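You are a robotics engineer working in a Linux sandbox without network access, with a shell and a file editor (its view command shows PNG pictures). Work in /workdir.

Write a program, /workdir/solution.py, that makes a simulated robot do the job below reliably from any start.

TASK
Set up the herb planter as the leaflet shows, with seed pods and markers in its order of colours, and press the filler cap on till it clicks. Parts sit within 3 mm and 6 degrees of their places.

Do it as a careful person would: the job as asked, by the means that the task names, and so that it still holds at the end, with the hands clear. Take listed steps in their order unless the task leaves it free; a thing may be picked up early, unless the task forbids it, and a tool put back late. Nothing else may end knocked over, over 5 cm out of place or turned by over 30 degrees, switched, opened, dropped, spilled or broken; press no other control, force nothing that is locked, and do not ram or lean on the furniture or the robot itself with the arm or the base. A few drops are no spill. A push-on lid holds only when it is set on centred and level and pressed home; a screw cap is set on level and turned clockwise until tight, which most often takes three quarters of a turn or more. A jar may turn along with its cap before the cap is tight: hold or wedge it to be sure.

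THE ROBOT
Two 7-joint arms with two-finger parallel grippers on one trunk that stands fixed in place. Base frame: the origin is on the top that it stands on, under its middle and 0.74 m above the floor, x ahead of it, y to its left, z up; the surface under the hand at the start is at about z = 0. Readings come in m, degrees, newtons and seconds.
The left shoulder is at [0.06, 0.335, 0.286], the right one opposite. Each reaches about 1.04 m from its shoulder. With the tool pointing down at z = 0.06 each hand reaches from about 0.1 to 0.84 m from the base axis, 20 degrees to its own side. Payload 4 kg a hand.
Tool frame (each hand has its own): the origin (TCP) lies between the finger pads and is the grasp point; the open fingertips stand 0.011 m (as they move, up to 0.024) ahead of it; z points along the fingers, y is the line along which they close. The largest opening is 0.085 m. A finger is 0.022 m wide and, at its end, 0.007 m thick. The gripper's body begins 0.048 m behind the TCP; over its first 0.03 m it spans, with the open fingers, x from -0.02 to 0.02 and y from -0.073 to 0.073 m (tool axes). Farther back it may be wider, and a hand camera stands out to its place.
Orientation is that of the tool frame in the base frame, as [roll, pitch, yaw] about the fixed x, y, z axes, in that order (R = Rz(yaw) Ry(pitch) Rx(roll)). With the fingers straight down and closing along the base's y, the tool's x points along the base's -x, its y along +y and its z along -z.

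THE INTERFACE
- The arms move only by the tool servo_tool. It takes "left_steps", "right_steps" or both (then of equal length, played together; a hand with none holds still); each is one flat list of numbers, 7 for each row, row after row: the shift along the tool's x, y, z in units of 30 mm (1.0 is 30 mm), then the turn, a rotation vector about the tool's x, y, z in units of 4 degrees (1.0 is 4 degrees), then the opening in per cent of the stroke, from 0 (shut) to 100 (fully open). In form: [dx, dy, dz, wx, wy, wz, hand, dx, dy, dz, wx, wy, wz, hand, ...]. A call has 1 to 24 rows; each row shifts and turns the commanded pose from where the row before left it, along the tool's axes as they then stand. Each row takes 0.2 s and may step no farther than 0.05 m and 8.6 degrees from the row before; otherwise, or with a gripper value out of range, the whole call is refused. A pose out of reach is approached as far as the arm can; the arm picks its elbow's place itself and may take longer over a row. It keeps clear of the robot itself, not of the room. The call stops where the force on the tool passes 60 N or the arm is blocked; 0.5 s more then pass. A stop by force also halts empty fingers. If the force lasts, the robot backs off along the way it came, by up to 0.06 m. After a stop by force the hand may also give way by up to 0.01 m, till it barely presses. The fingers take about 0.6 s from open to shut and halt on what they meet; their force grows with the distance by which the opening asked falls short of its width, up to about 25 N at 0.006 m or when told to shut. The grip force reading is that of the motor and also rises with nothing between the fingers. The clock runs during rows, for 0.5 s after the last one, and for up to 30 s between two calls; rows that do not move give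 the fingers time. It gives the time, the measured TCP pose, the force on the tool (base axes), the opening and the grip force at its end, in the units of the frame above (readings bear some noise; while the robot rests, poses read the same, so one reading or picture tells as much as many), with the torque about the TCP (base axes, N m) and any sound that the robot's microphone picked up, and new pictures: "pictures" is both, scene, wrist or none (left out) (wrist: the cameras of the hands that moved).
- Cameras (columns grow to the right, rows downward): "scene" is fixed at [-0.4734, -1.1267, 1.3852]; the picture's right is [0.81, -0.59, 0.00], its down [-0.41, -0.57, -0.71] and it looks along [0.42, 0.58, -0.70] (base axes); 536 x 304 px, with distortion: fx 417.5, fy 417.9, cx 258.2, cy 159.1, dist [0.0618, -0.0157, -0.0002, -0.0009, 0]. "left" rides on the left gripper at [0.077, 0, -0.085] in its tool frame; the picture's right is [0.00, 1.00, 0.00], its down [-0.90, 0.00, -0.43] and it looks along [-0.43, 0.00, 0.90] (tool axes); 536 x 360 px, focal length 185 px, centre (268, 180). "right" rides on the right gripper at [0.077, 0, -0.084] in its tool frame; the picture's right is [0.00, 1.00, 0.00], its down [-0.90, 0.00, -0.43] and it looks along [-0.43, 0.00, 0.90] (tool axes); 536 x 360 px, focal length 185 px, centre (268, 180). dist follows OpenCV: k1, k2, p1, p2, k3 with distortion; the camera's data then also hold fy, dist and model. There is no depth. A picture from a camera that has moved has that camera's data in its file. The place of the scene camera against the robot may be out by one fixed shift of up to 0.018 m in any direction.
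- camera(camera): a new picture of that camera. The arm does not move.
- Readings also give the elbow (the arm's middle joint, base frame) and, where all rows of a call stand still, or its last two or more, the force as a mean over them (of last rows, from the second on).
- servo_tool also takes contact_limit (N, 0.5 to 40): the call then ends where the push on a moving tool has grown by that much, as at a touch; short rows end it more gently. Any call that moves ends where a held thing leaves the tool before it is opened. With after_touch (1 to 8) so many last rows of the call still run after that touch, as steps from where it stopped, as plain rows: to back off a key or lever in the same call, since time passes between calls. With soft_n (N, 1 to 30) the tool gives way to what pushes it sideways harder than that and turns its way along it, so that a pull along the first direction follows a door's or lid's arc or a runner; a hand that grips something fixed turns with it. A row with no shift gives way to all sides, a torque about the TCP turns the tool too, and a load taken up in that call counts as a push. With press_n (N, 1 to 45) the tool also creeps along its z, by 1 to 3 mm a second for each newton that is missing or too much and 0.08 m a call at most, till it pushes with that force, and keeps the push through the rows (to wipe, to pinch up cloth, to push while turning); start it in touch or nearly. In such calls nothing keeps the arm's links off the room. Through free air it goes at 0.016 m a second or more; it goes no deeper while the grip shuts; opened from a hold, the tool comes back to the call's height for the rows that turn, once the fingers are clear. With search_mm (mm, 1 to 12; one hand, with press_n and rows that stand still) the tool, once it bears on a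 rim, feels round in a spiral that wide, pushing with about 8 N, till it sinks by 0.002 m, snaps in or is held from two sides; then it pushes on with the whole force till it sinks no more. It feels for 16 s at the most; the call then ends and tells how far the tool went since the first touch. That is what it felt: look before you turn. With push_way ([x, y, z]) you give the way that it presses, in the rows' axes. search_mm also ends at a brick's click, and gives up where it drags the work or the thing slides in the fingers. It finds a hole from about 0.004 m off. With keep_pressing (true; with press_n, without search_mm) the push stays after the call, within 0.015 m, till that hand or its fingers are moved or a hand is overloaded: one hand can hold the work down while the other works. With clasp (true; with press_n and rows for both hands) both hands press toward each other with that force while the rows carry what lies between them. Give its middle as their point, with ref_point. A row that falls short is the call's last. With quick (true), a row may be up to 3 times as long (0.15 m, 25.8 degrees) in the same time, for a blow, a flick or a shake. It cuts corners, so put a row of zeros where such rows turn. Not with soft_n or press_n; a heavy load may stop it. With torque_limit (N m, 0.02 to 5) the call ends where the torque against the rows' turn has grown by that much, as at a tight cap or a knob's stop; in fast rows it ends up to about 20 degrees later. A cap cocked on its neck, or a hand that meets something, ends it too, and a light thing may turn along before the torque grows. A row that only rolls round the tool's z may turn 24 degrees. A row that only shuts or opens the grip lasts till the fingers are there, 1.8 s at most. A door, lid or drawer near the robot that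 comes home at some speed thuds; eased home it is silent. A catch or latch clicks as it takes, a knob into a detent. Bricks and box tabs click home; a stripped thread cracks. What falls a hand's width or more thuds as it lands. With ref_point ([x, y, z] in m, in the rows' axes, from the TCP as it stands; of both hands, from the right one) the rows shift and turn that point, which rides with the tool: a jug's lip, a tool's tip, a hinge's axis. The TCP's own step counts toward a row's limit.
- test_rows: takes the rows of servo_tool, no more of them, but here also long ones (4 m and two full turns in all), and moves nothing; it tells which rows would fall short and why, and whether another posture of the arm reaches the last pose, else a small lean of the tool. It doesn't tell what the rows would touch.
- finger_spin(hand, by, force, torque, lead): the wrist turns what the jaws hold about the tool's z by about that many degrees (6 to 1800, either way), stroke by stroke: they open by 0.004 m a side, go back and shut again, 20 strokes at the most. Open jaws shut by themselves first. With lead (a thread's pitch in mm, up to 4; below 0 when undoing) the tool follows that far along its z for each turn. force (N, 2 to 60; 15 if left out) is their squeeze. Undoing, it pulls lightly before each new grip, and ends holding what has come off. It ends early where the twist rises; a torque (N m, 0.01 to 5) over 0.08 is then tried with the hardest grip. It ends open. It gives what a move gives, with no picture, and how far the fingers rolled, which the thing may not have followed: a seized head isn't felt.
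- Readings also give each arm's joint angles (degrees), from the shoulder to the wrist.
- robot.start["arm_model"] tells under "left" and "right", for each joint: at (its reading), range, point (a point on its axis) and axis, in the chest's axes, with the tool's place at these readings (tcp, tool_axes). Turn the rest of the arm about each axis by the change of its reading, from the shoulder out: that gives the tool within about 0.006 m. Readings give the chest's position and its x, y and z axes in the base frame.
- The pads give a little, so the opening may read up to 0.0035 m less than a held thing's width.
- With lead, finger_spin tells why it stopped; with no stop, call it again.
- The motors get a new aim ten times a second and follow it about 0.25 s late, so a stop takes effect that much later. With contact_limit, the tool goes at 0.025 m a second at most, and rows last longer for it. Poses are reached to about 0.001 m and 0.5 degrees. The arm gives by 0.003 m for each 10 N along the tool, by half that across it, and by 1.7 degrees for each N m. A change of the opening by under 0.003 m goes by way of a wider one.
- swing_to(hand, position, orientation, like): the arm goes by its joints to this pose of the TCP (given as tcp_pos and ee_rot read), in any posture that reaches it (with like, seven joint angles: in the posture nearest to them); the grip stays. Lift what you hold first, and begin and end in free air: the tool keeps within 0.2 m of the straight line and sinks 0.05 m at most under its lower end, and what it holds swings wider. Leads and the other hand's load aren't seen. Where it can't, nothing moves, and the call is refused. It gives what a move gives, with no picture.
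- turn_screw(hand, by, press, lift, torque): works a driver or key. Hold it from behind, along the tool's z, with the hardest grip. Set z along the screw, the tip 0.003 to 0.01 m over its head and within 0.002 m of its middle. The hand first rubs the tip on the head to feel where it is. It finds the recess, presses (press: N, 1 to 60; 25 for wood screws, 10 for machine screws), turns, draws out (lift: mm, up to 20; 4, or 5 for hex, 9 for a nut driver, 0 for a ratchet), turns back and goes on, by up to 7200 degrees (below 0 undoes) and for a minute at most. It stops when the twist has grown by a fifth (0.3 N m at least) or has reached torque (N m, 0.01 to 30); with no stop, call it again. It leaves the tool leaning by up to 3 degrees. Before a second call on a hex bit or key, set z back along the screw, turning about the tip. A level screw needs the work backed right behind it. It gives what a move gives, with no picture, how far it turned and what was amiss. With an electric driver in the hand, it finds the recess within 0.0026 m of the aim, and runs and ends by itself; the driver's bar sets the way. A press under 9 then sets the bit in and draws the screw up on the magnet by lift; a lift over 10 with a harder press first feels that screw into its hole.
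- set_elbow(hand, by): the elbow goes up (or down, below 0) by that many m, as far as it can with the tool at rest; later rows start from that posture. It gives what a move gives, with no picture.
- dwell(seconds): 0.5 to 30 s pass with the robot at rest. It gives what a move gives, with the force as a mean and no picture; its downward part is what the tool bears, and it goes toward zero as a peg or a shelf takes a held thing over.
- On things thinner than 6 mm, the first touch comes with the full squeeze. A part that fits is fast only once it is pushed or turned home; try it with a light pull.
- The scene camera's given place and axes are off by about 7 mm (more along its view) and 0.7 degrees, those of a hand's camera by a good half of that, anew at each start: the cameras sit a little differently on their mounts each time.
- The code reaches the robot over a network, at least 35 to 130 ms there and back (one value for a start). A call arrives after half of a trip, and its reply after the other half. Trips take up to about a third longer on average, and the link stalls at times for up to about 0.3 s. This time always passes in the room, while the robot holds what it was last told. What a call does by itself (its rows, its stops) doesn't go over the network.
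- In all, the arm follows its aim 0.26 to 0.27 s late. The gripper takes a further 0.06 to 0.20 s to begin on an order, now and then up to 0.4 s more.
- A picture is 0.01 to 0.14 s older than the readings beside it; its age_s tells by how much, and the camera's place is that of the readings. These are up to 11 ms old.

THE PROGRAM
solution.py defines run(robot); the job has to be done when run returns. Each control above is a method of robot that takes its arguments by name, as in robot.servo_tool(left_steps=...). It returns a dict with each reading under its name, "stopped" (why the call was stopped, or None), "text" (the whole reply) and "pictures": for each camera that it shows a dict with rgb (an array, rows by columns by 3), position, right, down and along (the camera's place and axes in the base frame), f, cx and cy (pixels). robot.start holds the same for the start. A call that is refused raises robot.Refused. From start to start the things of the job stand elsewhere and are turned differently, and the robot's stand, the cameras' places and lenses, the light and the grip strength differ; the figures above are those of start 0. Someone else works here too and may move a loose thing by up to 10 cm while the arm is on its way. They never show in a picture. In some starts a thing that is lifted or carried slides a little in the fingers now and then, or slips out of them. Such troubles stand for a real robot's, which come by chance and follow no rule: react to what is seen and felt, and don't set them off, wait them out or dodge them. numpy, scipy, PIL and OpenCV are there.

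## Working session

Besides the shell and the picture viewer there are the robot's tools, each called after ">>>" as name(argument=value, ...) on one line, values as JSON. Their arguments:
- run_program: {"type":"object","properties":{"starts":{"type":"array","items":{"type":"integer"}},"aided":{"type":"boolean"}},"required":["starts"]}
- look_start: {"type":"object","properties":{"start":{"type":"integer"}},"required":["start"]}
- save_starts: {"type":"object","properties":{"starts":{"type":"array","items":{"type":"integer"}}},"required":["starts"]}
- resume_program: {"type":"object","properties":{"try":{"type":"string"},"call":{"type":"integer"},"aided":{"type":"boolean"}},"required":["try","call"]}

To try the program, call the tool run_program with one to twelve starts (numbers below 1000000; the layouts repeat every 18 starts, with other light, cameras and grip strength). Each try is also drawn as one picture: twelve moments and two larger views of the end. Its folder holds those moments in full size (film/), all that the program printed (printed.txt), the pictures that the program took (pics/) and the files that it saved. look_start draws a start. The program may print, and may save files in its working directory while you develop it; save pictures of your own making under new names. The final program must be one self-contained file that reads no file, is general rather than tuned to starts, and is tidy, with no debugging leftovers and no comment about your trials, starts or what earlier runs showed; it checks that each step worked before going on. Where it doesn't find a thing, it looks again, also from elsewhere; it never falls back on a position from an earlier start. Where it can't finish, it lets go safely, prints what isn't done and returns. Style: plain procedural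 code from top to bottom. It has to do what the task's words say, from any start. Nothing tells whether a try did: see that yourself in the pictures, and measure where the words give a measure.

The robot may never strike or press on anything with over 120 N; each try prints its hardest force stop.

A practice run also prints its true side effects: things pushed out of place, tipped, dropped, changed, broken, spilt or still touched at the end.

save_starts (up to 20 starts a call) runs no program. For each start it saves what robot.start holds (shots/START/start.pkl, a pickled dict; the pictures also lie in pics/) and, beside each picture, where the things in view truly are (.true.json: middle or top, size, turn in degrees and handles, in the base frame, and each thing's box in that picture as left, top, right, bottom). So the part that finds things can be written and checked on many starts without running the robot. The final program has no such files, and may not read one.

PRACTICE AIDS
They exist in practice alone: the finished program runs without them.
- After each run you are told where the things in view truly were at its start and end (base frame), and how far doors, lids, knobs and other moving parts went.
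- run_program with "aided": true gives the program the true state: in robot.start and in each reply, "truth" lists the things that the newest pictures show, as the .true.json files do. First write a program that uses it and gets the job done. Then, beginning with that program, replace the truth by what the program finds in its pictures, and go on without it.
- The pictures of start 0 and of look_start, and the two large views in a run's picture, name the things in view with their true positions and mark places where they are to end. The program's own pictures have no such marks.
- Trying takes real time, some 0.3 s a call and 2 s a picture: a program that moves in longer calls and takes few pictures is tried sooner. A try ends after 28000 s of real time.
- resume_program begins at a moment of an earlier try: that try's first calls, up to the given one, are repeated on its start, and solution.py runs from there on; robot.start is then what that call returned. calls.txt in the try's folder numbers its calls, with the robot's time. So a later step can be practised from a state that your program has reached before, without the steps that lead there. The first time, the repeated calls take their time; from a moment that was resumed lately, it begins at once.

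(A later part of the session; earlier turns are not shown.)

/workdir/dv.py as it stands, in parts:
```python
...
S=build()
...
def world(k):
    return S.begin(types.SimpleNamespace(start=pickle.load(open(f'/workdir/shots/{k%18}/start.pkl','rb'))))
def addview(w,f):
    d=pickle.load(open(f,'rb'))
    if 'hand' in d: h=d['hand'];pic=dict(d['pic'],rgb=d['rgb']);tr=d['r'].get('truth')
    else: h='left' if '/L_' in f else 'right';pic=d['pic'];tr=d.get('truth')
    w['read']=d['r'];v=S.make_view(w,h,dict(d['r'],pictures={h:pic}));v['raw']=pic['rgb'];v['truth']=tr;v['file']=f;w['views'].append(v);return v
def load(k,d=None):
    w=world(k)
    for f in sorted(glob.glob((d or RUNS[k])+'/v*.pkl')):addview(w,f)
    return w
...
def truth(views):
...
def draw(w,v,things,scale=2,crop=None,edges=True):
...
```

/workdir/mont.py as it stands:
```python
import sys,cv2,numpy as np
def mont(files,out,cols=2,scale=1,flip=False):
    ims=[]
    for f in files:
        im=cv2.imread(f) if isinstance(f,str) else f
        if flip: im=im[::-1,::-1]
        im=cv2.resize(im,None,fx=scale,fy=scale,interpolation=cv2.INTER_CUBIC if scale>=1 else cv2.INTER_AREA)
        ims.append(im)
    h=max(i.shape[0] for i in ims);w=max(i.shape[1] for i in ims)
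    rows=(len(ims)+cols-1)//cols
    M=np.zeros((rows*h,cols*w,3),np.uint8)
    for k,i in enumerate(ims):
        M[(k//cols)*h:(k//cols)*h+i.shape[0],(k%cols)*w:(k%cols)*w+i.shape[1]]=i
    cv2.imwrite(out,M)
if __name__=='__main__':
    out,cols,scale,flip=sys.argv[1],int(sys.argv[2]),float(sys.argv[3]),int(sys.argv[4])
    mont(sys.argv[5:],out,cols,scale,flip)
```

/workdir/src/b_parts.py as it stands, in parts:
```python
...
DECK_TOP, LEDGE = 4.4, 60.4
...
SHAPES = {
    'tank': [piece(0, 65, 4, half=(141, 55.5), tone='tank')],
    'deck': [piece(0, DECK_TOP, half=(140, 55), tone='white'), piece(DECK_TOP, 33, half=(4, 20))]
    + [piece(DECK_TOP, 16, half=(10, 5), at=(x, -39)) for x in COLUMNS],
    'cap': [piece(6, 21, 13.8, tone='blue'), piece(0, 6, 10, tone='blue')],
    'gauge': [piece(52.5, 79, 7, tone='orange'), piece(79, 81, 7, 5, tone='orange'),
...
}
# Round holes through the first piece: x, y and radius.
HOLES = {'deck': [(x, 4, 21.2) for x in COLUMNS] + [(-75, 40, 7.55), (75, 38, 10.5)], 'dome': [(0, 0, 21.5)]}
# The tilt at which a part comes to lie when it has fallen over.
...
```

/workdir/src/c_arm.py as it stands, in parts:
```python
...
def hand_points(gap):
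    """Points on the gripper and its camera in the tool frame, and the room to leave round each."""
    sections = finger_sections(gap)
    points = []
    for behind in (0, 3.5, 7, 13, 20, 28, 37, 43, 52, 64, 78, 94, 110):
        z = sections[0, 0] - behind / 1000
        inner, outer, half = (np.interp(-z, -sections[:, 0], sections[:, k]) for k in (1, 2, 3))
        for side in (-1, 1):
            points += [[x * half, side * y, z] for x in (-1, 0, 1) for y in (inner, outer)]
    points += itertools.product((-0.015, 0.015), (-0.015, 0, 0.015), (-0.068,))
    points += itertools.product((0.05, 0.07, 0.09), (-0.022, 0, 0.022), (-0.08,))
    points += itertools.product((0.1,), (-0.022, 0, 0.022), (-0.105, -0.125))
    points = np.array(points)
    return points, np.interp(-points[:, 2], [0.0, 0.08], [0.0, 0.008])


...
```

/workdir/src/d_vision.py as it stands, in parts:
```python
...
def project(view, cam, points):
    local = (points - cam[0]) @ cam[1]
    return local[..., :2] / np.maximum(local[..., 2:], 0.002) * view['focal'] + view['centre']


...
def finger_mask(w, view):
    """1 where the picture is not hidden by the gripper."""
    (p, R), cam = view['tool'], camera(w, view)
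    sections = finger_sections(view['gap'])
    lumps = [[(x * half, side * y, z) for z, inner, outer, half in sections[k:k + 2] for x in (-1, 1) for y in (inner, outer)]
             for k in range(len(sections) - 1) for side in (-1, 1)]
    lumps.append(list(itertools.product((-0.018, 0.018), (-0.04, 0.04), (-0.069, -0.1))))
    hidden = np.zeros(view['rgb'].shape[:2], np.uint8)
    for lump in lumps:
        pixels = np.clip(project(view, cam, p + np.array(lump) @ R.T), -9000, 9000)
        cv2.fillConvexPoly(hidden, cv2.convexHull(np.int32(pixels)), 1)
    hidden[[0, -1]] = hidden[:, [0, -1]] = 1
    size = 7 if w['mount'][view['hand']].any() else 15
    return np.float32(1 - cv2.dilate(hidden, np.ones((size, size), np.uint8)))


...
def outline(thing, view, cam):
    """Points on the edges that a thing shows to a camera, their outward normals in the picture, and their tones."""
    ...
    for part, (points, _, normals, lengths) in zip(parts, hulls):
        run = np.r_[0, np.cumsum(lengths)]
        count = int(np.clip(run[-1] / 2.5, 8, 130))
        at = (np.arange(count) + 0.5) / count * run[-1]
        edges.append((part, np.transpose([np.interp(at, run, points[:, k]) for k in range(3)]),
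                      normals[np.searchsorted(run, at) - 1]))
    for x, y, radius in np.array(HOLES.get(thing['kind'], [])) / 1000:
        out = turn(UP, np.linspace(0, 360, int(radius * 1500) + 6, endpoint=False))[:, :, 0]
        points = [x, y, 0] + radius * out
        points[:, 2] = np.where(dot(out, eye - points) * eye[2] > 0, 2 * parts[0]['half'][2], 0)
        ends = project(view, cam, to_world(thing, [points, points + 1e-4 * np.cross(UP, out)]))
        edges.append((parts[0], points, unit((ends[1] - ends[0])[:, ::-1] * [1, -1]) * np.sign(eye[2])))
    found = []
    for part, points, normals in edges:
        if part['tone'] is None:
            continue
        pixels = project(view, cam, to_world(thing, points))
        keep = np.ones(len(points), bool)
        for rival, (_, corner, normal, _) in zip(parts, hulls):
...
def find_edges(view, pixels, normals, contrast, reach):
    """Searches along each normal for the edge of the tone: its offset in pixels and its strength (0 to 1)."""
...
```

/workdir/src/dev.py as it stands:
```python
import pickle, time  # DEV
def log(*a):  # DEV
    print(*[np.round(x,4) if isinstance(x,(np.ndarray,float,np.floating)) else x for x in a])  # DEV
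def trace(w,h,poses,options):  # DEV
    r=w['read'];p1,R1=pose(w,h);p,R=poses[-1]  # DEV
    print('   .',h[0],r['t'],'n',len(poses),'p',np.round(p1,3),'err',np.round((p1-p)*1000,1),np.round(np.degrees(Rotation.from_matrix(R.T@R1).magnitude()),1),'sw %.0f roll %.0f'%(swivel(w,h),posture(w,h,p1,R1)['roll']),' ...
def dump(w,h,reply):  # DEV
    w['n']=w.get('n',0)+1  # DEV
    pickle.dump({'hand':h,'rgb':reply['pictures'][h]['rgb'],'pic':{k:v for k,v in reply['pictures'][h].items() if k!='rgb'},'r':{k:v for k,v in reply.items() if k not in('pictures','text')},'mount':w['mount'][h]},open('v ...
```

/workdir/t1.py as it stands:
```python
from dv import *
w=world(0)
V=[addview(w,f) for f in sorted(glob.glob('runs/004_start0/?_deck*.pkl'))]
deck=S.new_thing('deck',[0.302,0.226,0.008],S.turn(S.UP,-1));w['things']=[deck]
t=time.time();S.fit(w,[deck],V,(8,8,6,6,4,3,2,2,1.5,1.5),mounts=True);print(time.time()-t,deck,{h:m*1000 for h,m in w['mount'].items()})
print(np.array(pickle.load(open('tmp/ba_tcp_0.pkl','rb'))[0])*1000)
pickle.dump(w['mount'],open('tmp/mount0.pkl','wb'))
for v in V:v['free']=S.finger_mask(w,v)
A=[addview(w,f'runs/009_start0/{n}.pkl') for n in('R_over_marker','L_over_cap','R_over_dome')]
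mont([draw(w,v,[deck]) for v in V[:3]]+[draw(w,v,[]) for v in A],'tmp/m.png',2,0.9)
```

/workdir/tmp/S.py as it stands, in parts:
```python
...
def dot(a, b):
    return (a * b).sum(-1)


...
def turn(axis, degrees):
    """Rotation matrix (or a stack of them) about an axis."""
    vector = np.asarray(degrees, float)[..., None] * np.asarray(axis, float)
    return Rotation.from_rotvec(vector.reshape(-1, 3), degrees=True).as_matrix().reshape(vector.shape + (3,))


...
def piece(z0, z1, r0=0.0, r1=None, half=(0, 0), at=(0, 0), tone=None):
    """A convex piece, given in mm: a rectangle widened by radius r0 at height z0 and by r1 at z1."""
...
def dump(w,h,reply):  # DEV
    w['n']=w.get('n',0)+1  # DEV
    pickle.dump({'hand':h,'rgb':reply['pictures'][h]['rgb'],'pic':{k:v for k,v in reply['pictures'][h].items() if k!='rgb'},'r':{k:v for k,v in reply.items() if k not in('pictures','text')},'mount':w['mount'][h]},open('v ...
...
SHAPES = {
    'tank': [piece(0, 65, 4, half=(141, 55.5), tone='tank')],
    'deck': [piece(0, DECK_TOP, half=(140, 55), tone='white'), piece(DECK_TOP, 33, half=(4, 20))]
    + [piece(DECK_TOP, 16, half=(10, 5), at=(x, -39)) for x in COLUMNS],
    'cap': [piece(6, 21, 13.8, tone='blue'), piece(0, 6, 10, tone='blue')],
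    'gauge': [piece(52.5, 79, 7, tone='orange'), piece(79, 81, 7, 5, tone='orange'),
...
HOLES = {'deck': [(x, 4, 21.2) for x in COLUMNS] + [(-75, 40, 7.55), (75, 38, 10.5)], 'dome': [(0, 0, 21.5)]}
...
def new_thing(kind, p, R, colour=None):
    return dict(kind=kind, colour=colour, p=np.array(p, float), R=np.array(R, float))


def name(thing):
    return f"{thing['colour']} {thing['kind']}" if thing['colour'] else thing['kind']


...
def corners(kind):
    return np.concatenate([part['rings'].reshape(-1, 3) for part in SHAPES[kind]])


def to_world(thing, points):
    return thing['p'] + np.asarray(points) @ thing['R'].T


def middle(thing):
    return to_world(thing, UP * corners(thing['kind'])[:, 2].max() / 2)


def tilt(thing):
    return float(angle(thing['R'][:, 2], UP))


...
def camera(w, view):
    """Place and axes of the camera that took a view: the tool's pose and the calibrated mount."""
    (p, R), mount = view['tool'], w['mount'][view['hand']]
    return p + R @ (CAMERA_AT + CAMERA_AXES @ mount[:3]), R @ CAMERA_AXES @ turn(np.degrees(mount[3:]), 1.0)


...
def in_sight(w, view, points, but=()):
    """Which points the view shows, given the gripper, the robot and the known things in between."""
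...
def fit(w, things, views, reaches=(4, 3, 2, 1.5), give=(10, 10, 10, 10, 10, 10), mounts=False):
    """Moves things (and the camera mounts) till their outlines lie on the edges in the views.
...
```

View /workdir/tmp/m.png

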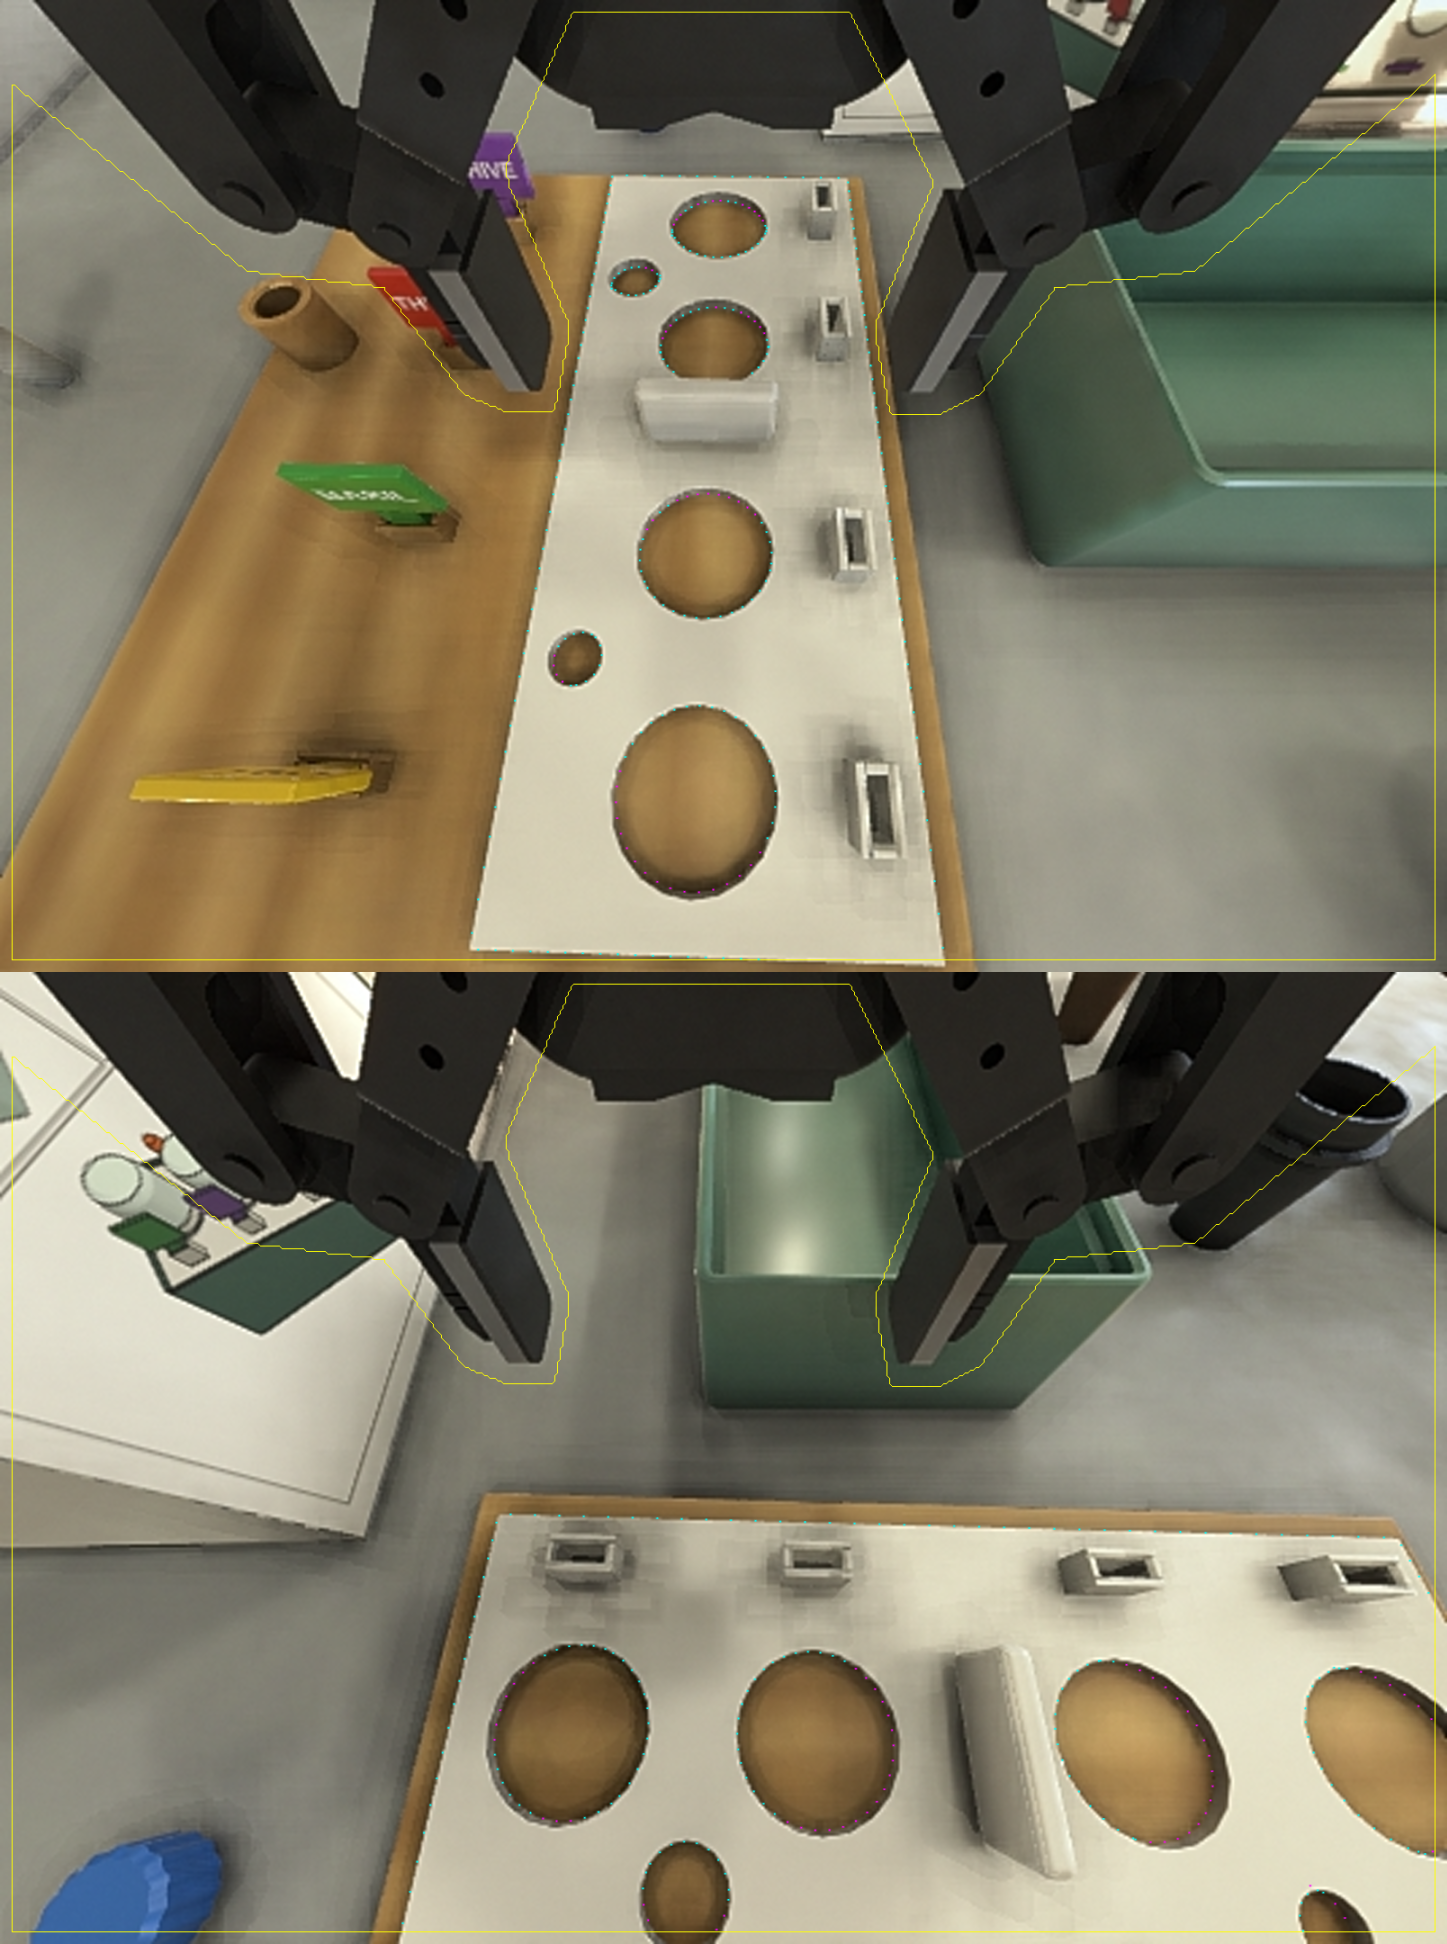

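```bash
cd /workdir; python - <<'E'
import re
s=open('src/b_parts.py').read()
s=s.replace("'deck': [piece(0, DECK_TOP, half=(140, 55), tone='white')","'deck': [piece(DECK_TOP - 0.1, DECK_TOP, half=(140, 55), tone='white')")
open('src/b_parts.py','w').write(s)
s=open('src/d_vision.py').read()
s=s.replace("""        points = [x, y, 0] + radius * out
        points[:, 2] = np.where(dot(out, eye - points) * eye[2] > 0, 2 * parts[0]['half'][2], 0)
""","""        points = [x, y, parts[0]['rings'][1, 0, 2]] + radius * out
""")
s=s.replace("(-0.018, 0.018), (-0.04, 0.04), (-0.069, -0.1)","(-0.015, 0.015), (-0.03, 0.03), (-0.05, -0.1)")
open('src/d_vision.py','w').write(s)
s=open('src/c_arm.py').read()
s=s.replace("(-0.015, 0, 0.015), (-0.068,))","(-0.015, 0, 0.015), (-0.052,))")
open('src/c_arm.py','w').write(s)
E
python t1.py
```

```text
1.920440912246704 {'kind': 'deck', 'colour': None, 'p': array([0.3017, 0.2261, 0.0081]), 'R': array([[ 0.9998,  0.0195, -0.0004],
       [-0.0195,  0.9998,  0.0002],
       [ 0.0004, -0.0002,  1.    ]]), 'match': np.float64(0.9631932083753781), 'seen': 5395} {'left': array([-1.8823, -2.0477, -3.2369,  2.4671,  7.1989, -4.7785]), 'right': array([-1.6135,  1.5749, -5.8897,  0.6917,  6.8055, -8.0072])}
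[[-1.8971 -2.1448 -3.0972  2.3253  7.2117 -4.7125]
 [-1.7722  2.91   -6.2549  4.2726  7.8442 -8.869 ]]
```

View /workdir/tmp/m.png

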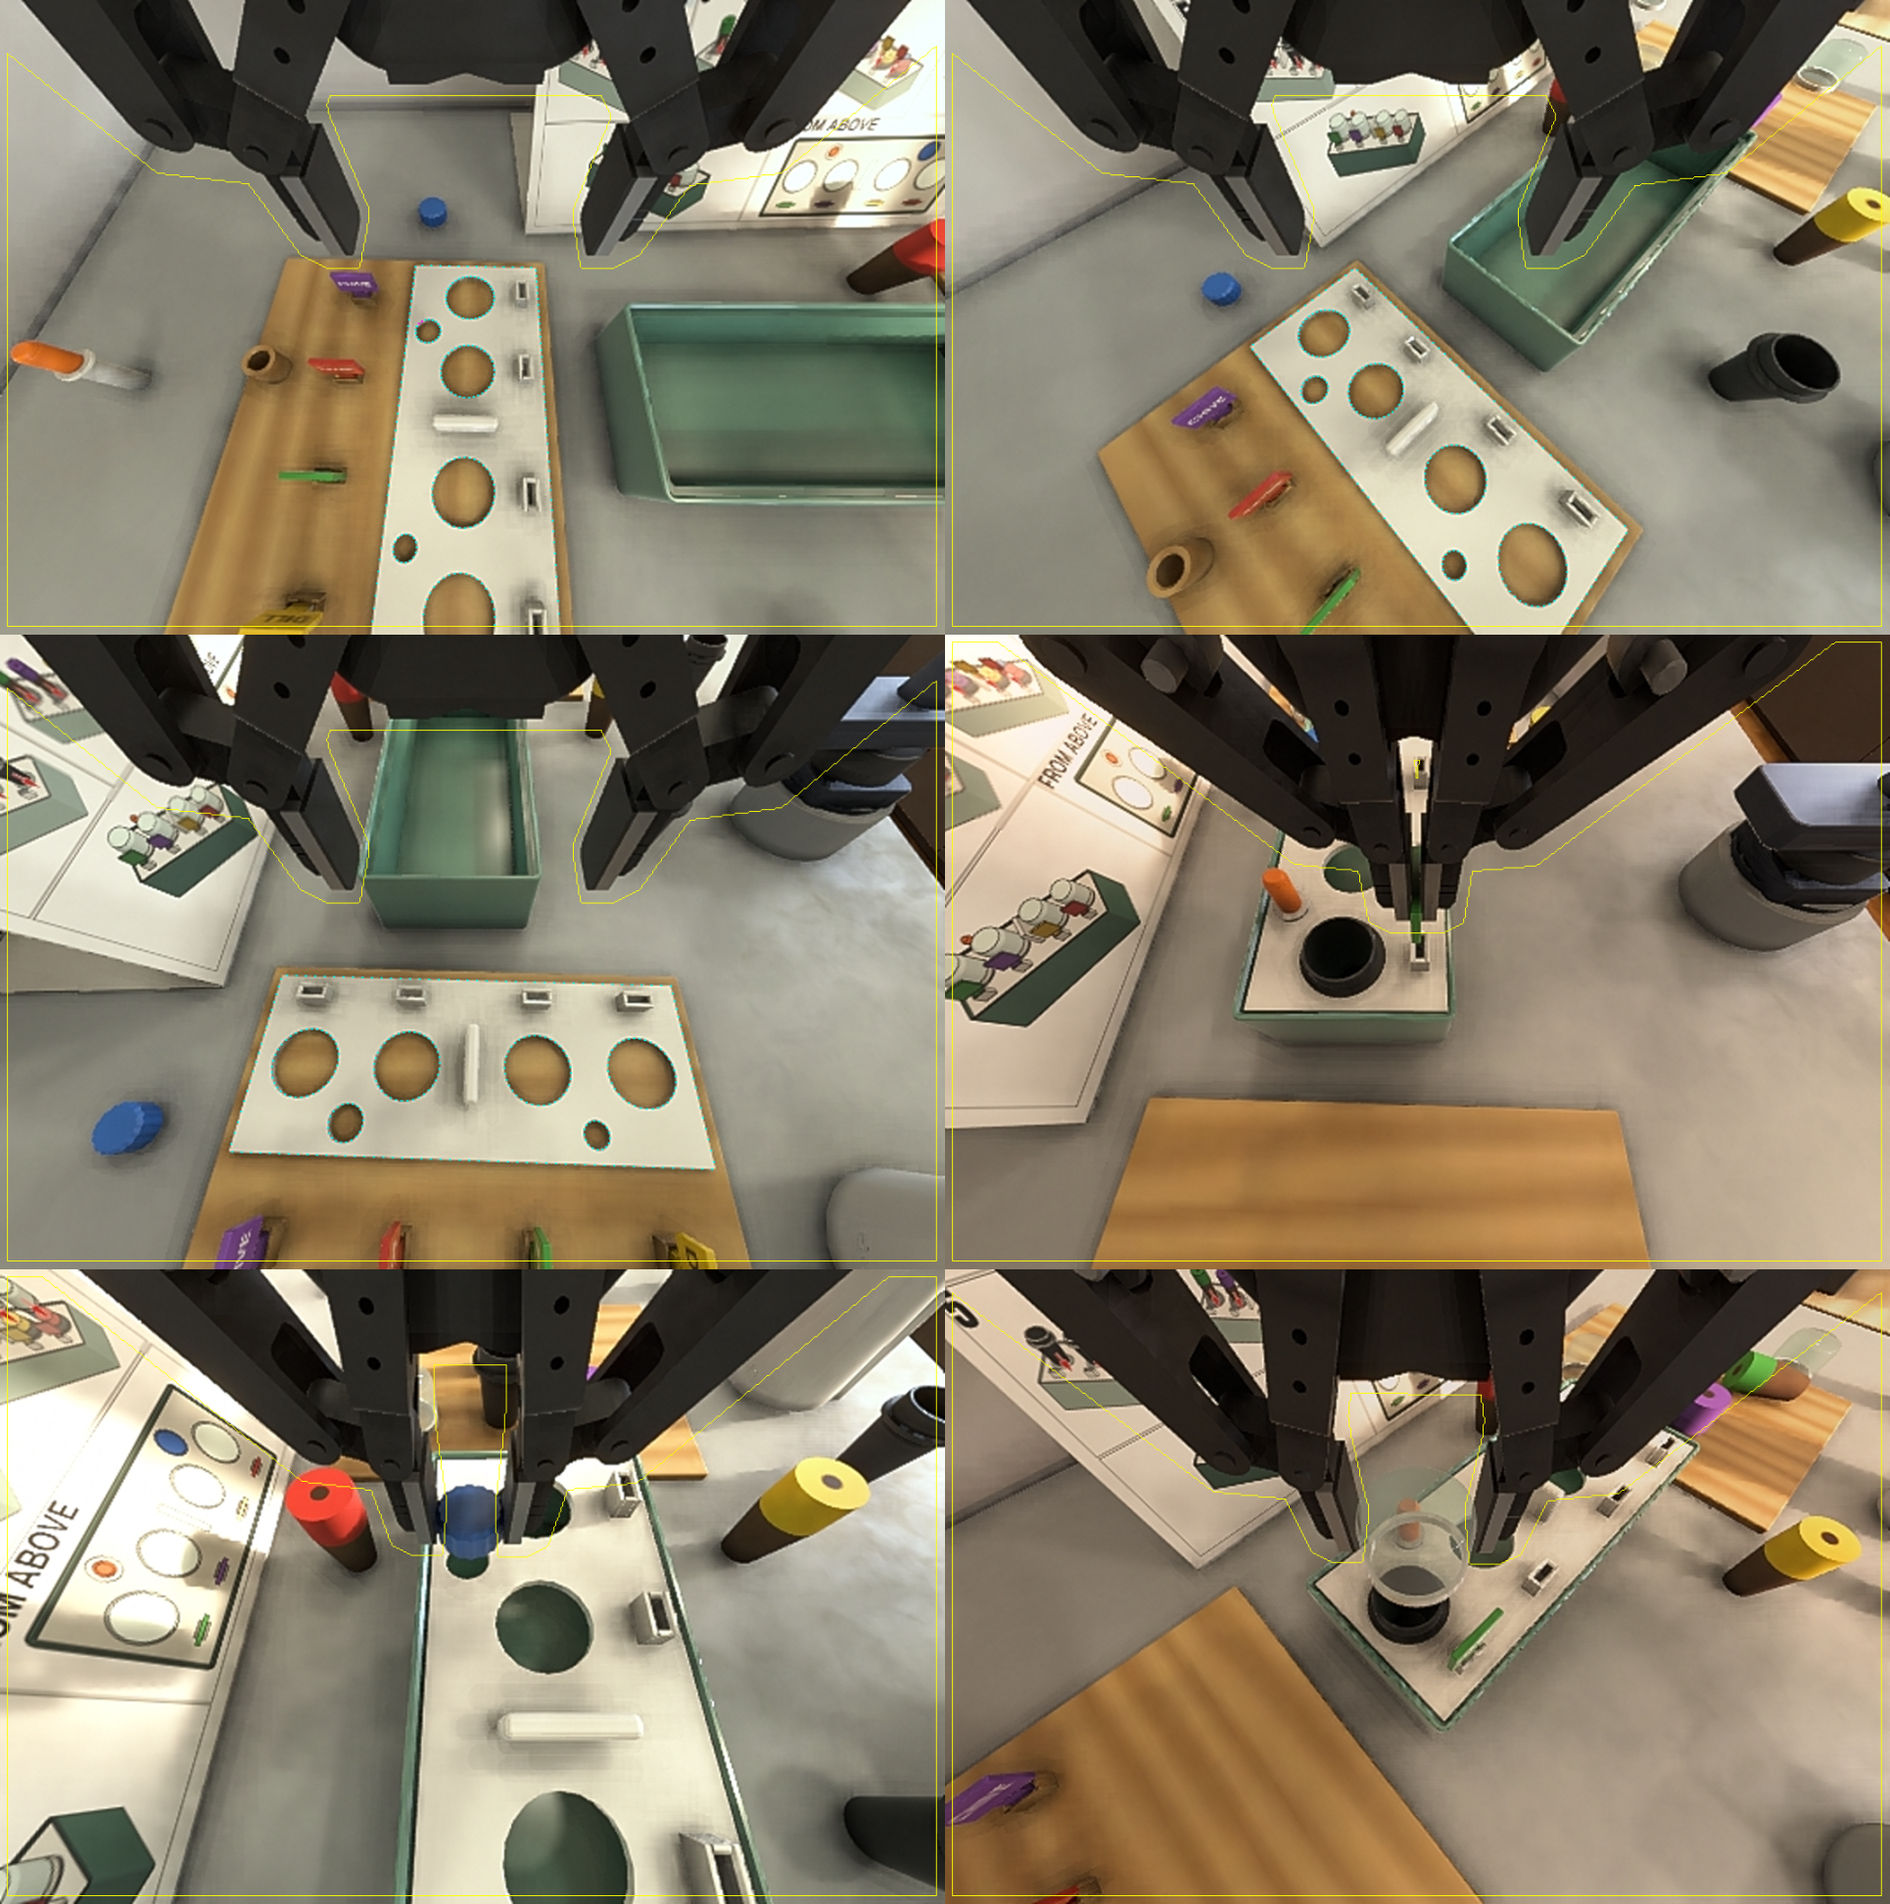

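```bash
cd /workdir; cat > t3.py <<'E'
from dv import *
w=world(0);w['mount']=dict(zip(S.HANDS,np.array(pickle.load(open('tmp/ba_tcp_0.pkl','rb'))[0])));pickle.dump(w['mount'],open('tmp/mount0.pkl','wb'))
V=[addview(w,f) for f in sorted(glob.glob('runs/005_start0/?_*.pkl'))]
T=truth(V);w['things']=T+[S.new_thing('tank',[0.3163,-0.023,0],S.turn(S.UP,-89.86))]
ims=[]
for kind in ['cap','gauge','marker','cup','pod','dome']:
    c=[]
    for t in T:
        if t['kind']!=kind:continue
        p0=t['p'].copy();S.fit(w,[t],V,(4,3,2,1.5));print(S.name(t),p0,(t['p']-p0)*1000,round(S.tilt(t),1),round(t['match'],2),t['seen'])
        for v in V:
            cam=S.camera(w,v);d=np.linalg.norm(cam[0]-S.middle(t));P=S.to_world(t,S.corners(kind)[::5])
            if S.in_sight(w,v,P,[t]).mean()>0.9:c.append((d,t,v))
    c.sort(key=lambda x:x[0])
    for d,t,v in c[:3]+c[5:6]:ims.append(draw(w,v,[t],5,(S.middle(t),190)))
mont(ims,'tmp/m.png',5,1)
E
python t3.py
```

```text
cap [0.508  0.266  0.0005] [ 0.547   0.0304 -0.6107] 4.3 0.57 266
gauge [0.336  0.494  0.0005] [-0.6308  0.615  -0.3916] 1.3 0.58 323
green marker [0.269  0.323  0.0085] [ 1.0251 -1.8468 -2.5103] 4.0 0.79 67
purple marker [0.409  0.32   0.0085] [-0.9368 -1.7141 -1.9298] 3.1 0.79 301
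yellow marker [0.199  0.324  0.0085] [ 0.0666 -0.4861 -1.8147] 1.2 0.64 13
red marker [0.339  0.321  0.0085] [-0.4155  0.5754 -1.6983] 0.5 0.68 203
cup [ 0.108  -0.499   0.0005] [0. 0. 0.] 0.0 0.0 0
cup [ 0.046  -0.214   0.0005] [0. 0. 0.] 0.0 0.0 0
cup [0.149  0.023  0.0005] [ 0.1047  0.5978 -0.655 ] 0.5 0.9 250
cup [ 0.327  -0.27    0.0085] [1.0617 0.0281 0.0221] 0.6 0.73 131
green pod [ 0.333 -0.338  0.008] [ 0.7565 -0.7768  0.7517] 1.4 0.71 14
purple pod [ 0.281 -0.21   0.008] [ 1.8915  1.3495 -0.8015] 1.0 0.48 8
yellow pod [ 0.162 -0.141  0.   ] [ 0.9115 -0.0466  1.0702] 0.6 0.69 182
red pod [ 0.432 -0.135  0.   ] [-0.1558 -0.1511  1.1061] 0.3 0.79 209
dome [ 0.241 -0.445  0.008] [0. 0. 0.] 0.0 0.0 0
dome [ 0.545 -0.317  0.   ] [-0.5826  0.7372  1.6691] 2.7 0.54 729
dome [ 0.504 -0.511  0.   ] [0.097  0.0929 1.3766] 3.0 0.55 750
dome [ 0.405 -0.265  0.008] [ 1.1382 -1.4     0.0574] 2.3 0.69 401
```

View /workdir/tmp/m.png

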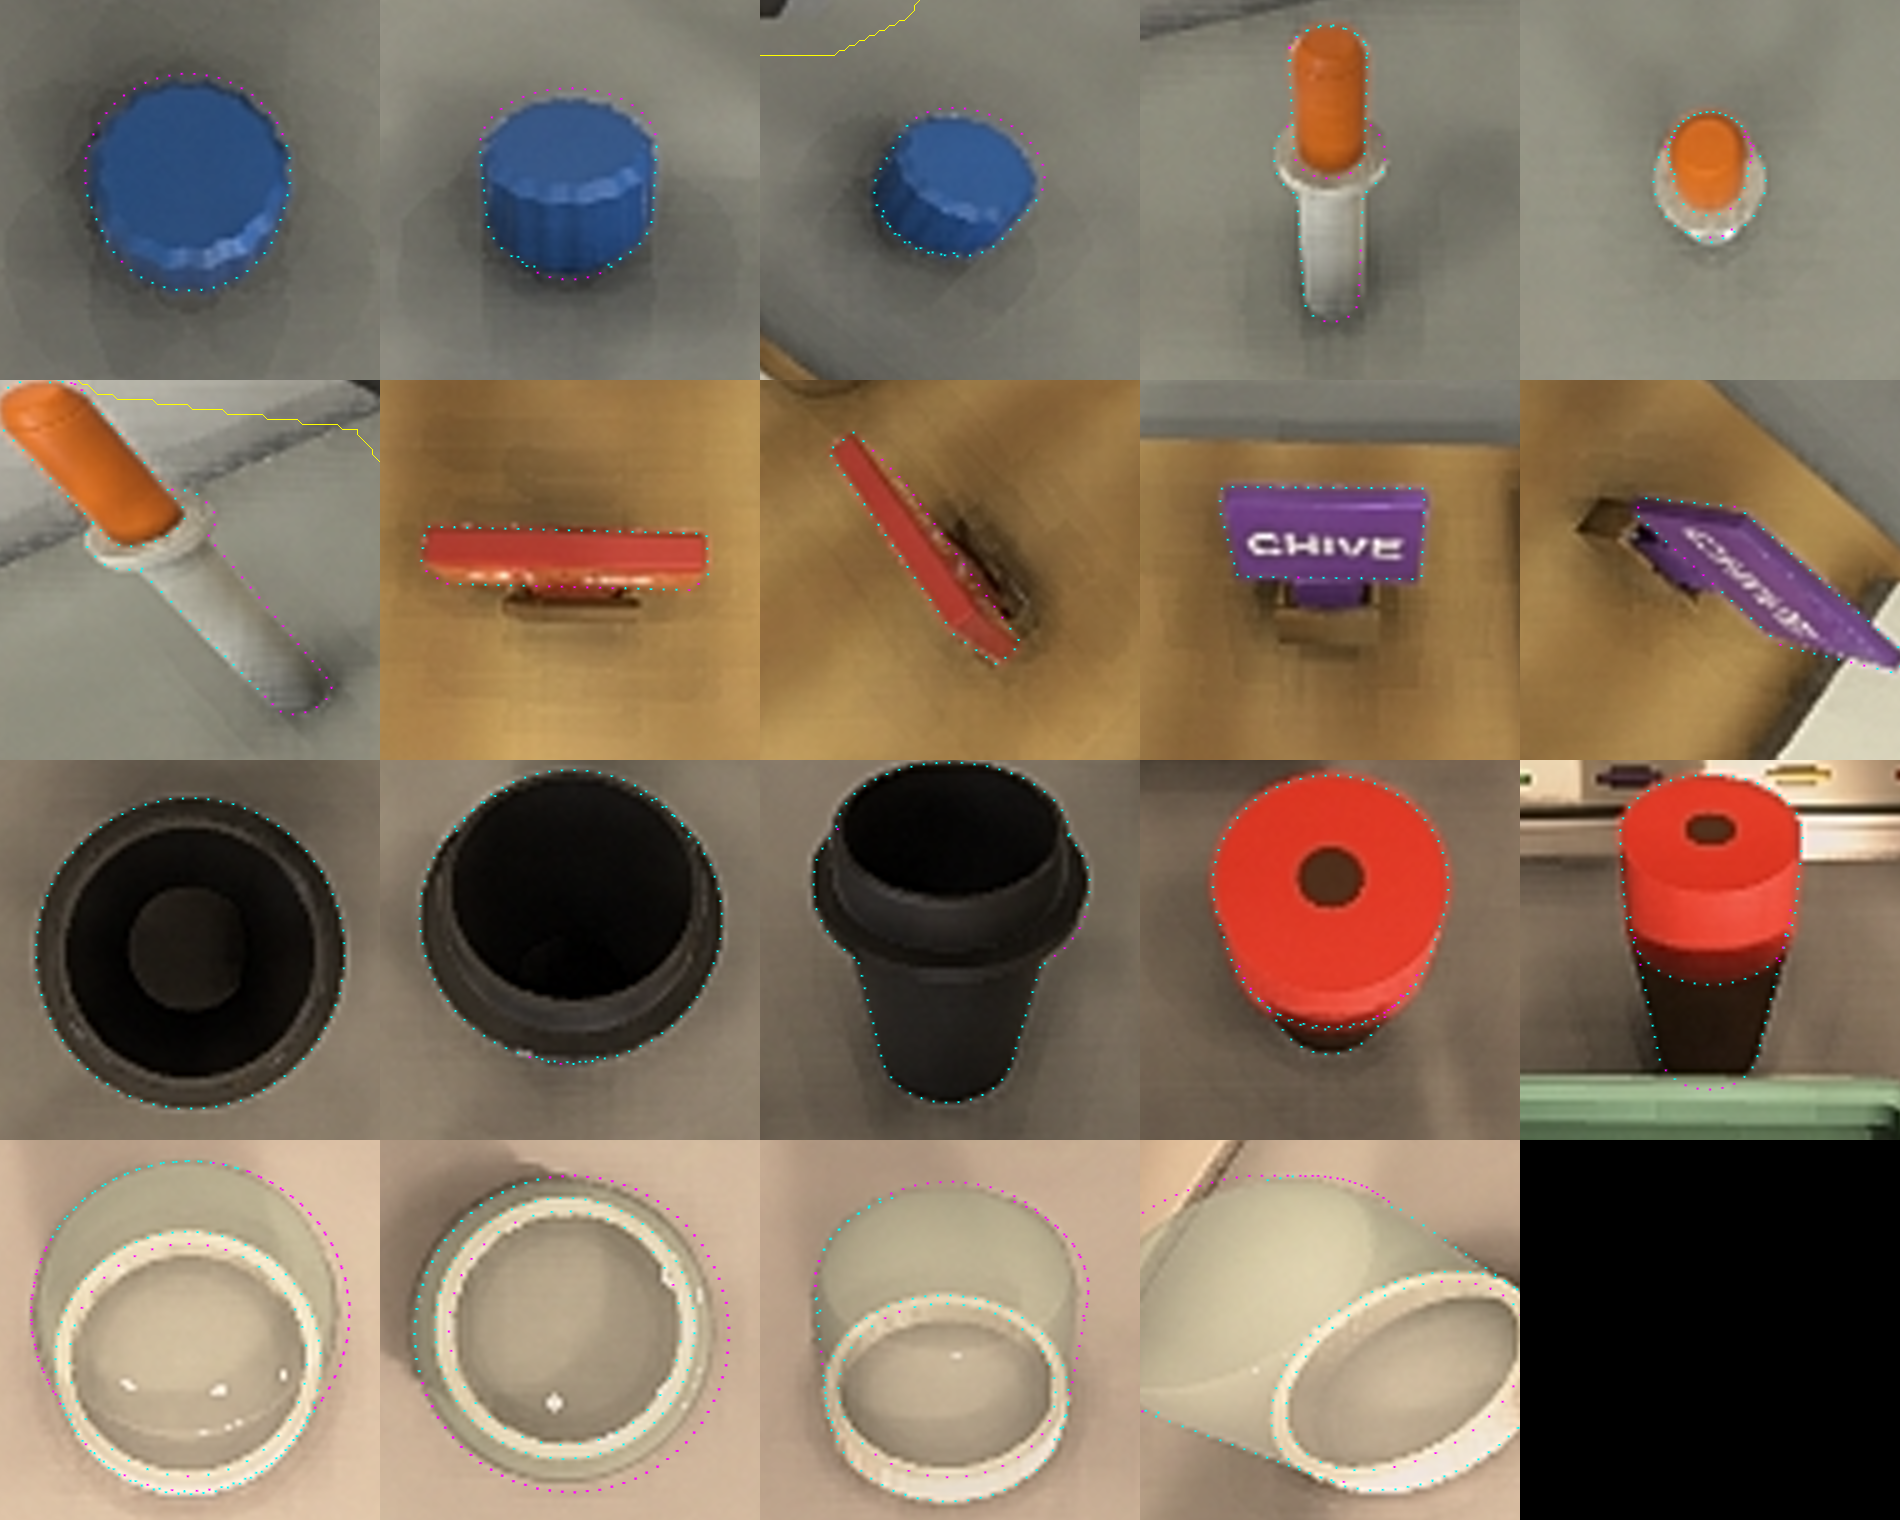

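```bash
cd /workdir; python - <<'E'
s=open('src/d_vision.py').read()
s=s.replace("""        points = [x, y, parts[0]['rings'][1, 0, 2]] + radius * out
""","""        points = [x, y, 0] + radius * out
        points[:, 2] = parts[0]['rings'][np.int32(dot(out, eye - points) * eye[2] > 0), 0, 2]
""")
open('src/d_vision.py','w').write(s)
E
cat > ba2.py <<'E'
from dv import *
from scipy.spatial import cKDTree
from scipy.optimize import least_squares
piece=S.piece
w=world(0);w['mount']=pickle.load(open('tmp/mount0.pkl','rb'))
V=[addview(w,f) for f in sorted(glob.glob('runs/005_start0/?_*.pkl')+glob.glob('runs/004_start0/?_*.pkl'))]
T=truth(V);w['things']=T+[S.new_thing('tank',[0.3163,-0.023,0],S.turn(S.UP,-89.86))]
for t in T:
    t['p'][2]=0.008 if t['p'][2]>0.004 else 0
    if t['kind']=='deck':t['p'][:2]=0.3017,0.2261
M=dict(
 cap=(dict(z0=6,z1=18.5,z2=20.5,r=13.6,r2=12.3,rp=10),lambda z0,z1,z2,r,r2,rp:[piece(z0,z1,r,tone='blue'),piece(z1,z2,r,r2,tone='blue'),piece(0,z0,rp,tone='blue')]),
 gauge=(dict(a=52.5,b=78,c=81,r=6.6,r2=4.5,f0=50,rf=11,s0=6.5,s1=6.5),lambda a,b,c,r,r2,f0,rf,s0,s1:[piece(a,b,r,tone='orange'),piece(b,c,r,r2,tone='orange'),piece(f0,a,rf,tone='white'),piece(0,f0,s0,s1,tone='white')]),
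 marker=(dict(a=20,b=42,h=16,t=2),lambda a,b,h,t:[piece(a,b,half=(h,t),tone='own'),piece(0,a,half=(7,2))]),
 cup=(dict(r0=14,r1=19.5,a=46,b=49,rf=24.5,c=59,rc=20),lambda r0,r1,a,b,rf,c,rc:[piece(0,a,r0,r1,tone='black'),piece(a,b,rf,tone='black'),piece(b,c,rc,tone='black')]),
 pod=(dict(a=43,b=52,c=68,r=17.5,ra=16.5,r0=12,r1=16),lambda a,b,c,r,ra,r0,r1:[piece(b,c,r,tone='own'),piece(a,b,ra,r,tone='own'),piece(0,a,r0,r1,tone='brown')]),
 dome=(dict(a=5,r=24,ri=21,b=36,rg=23,rb=23,c=40,rt=19),lambda a,r,ri,b,rg,rb,c,rt:S.HOLES.update(dome=[(0,0,ri)]) or [piece(0,a,r,tone='white'),piece(a,b,rg,rb,tone='clear'),piece(b,c,rb,rt,tone='clear')]),
 tank=(dict(z=65,hx=145,hy=59.5,r=5),lambda z,hx,hy,r:[piece(0,z,r,half=(hx-r,hy-r),tone='tank')]))
for kind in sys.argv[1:]:
    d0,mk=M[kind];names=list(d0);th=[t for t in w['things'] if t['kind']==kind];n=len(names)
    base=[(t['p'].copy(),t['R'].copy()) for t in th];k=5 if kind=='marker' else 3 if kind=='tank' else 2
    x0=np.r_[list(d0.values()),np.zeros(k*len(th))];x=x0.copy()
    def put(x):
        S.SHAPES[kind]=mk(*x[:n])
        for t,(p,R),q in zip(th,base,x[n:].reshape(-1,k)):
            q=np.r_[q,0,0,0];t['p']=p+[q[0]/1000,q[1]/1000,0];t['R']=S.turn(q[[3,4,2]],1.0)@R
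    for reach in(3,2,1.5,1.5):
        put(x);obs=[]
        for t in th:
            for v in V:
                cam=S.camera(w,v)
                if np.linalg.norm(cam[0]-S.middle(t))>(0.33 if kind!='tank' else 0.4) or ((S.middle(t)-cam[0])@cam[1])[2]<0.05:continue
                P,N,C=S.outline(t,v,cam);P=S.to_world(t,P);ok=S.in_sight(w,v,P,[t])
                if ok.sum()<15:continue
                uv=S.project(v,cam,P)[ok];off,st=S.find_edges(v,uv,N[ok],C[ok],reach);g=st>0.3
                if g.sum()>5:obs.append((t,v,cam,(uv+off[:,None]*N[ok])[g],N[ok][g],C[ok][g],st[g]))
        def res(x):
            put(x);out=[]
            for t,v,cam,Q,N0,C0,st in obs:
                P,N,C=S.outline(t,v,cam);uv=S.project(v,cam,S.to_world(t,P))
                i=cKDTree(np.c_[uv,8*N,8*C]).query(np.c_[Q,8*N0,8*C0])[1];out.append(S.dot(Q-uv[i],N[i])*st)
            return np.concatenate(out+[(x-x0)*0.3])
        for it in range(2):
            r=res(x);J=np.array([(res(x+0.2*e)-res(x-0.2*e))/0.4 for e in np.eye(len(x))]).T;W=1/(1+(r/0.4)**2)
            x=x-np.linalg.solve(J.T@(J*W[:,None]),J.T@(W*r))
    print(kind,len(obs),'rms %.2f'%np.median(abs(r)),dict(zip(names,np.round(x[:n],1).tolist())),np.round(x[n:],1))
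E
(python ba2.py cap gauge marker tank & python ba2.py cup pod dome; wait)
```

```text
cup 12 rms 0.25 {'r0': 14.0, 'r1': 20.2, 'a': 46.4, 'b': 49.7, 'rf': 24.2, 'c': 59.6, 'rc': 19.5} [ 0.   0.   0.   0.   0.2  0.   0.9 -0.4]
pod 15 rms 0.14 {'a': 44.5, 'b': 51.1, 'c': 68.1, 'r': 17.7, 'ra': 17.8, 'r0': 11.8, 'r1': 17.7} [ 0.   0.   0.7 -0.4  0.8 -0.4  0.4 -0.3]
dome 9 rms 0.15 {'a': 6.5, 'r': 24.0, 'ri': 21.5, 'b': 35.3, 'rg': 24.4, 'rb': 22.7, 'c': 37.0, 'rt': 22.1} [ 0.   0.  -0.4  1.   0.1  0.1  0.8 -0.3]
cap 14 rms 0.18 {'z0': 6.1, 'z1': 18.6, 'z2': 20.5, 'r': 13.5, 'r2': 12.1, 'rp': 9.3} [-0.9  0.2]
gauge 4 rms 0.16 {'a': 53.0, 'b': 77.5, 'c': 80.2, 'r': 6.6, 'r2': 5.3, 'f0': 49.8, 'rf': 11.1, 's0': 6.8, 's1': 7.5} [-0.6 -0.4]
marker 70 rms 0.18 {'a': 18.6, 'b': 42.0, 'h': 15.6, 't': 1.9} [-1.  -0.2  0.  -0.1  0.8 -0.2 -0.  -0.2 -0.1  0.  -0.6  0.2  0.6 -0.2  0.6 -0.5  0.6 -0.3  0.2  0.3]
tank 24 rms 0.36 {'z': 65.6, 'hx': 144.1, 'hy': 57.7, 'r': 3.6} [-0.9  1.  -0.2]
```

```bash
cd /workdir; python - <<'E'
s=open('src/b_parts.py').read()
a=s.index("    'cap': [piece");b=s.index("}\n# Round holes")
s=s[:a]+"""    'cap': [piece(6, 18.6, 13.5, tone='blue'), piece(18.6, 20.5, 13.5, 12.1, tone='blue'), piece(0, 6, 9.5, tone='blue')],
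    'gauge': [piece(53, 77.5, 6.6, tone='orange'), piece(77.5, 80.5, 6.6, 5, tone='orange'),
              piece(50, 53, 11, tone='white'), piece(0, 50, 6.8, 7, tone='white')],
    'cup': [piece(0, 46.3, 14, 20.2, tone='black'), piece(46.3, 49.4, 24.3, tone='black'),
            piece(49.4, 59.4, 19.7, tone='black')],
    'pod': [piece(44.5, 68, 17.7, tone='own'), piece(0, 44.5, 11.8, 17.6, tone='brown')],
    'marker': [piece(18.6, 42.2, half=(15.7, 1.9), tone='own'), piece(0, 18.6, half=(7, 2))],
    'dome': [piece(0, 6.3, 24, tone='white'), piece(6.3, 35.5, 24, 22.8, tone='clear'),
             piece(35.5, 39, 22.8, 17, tone='clear')],
"""+s[b:]
s=s.replace("piece(0, 65, 4, half=(141, 55.5), tone='tank')","piece(0, 65.6, 3.6, half=(140.5, 54.5), tone='tank')")
open('src/b_parts.py','w').write(s)
E
cat > t3.py <<'E'
from dv import *
w=world(0);w['mount']=pickle.load(open('tmp/mount0.pkl','rb'))
V=[addview(w,f) for f in sorted(glob.glob('runs/004_start0/?_tank*.pkl')+glob.glob('runs/005_start0/?_tank*.pkl'))]
t=S.new_thing('tank',[0.3163,-0.023,0],S.turn(S.UP,-89.86));w['things']=truth(V)+[t]
mont([draw(w,v,[t],3) for v in (V[0],V[3])],'tmp/m.png',1,0.9)
E
python t3.py
```

```text
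(no output)
```

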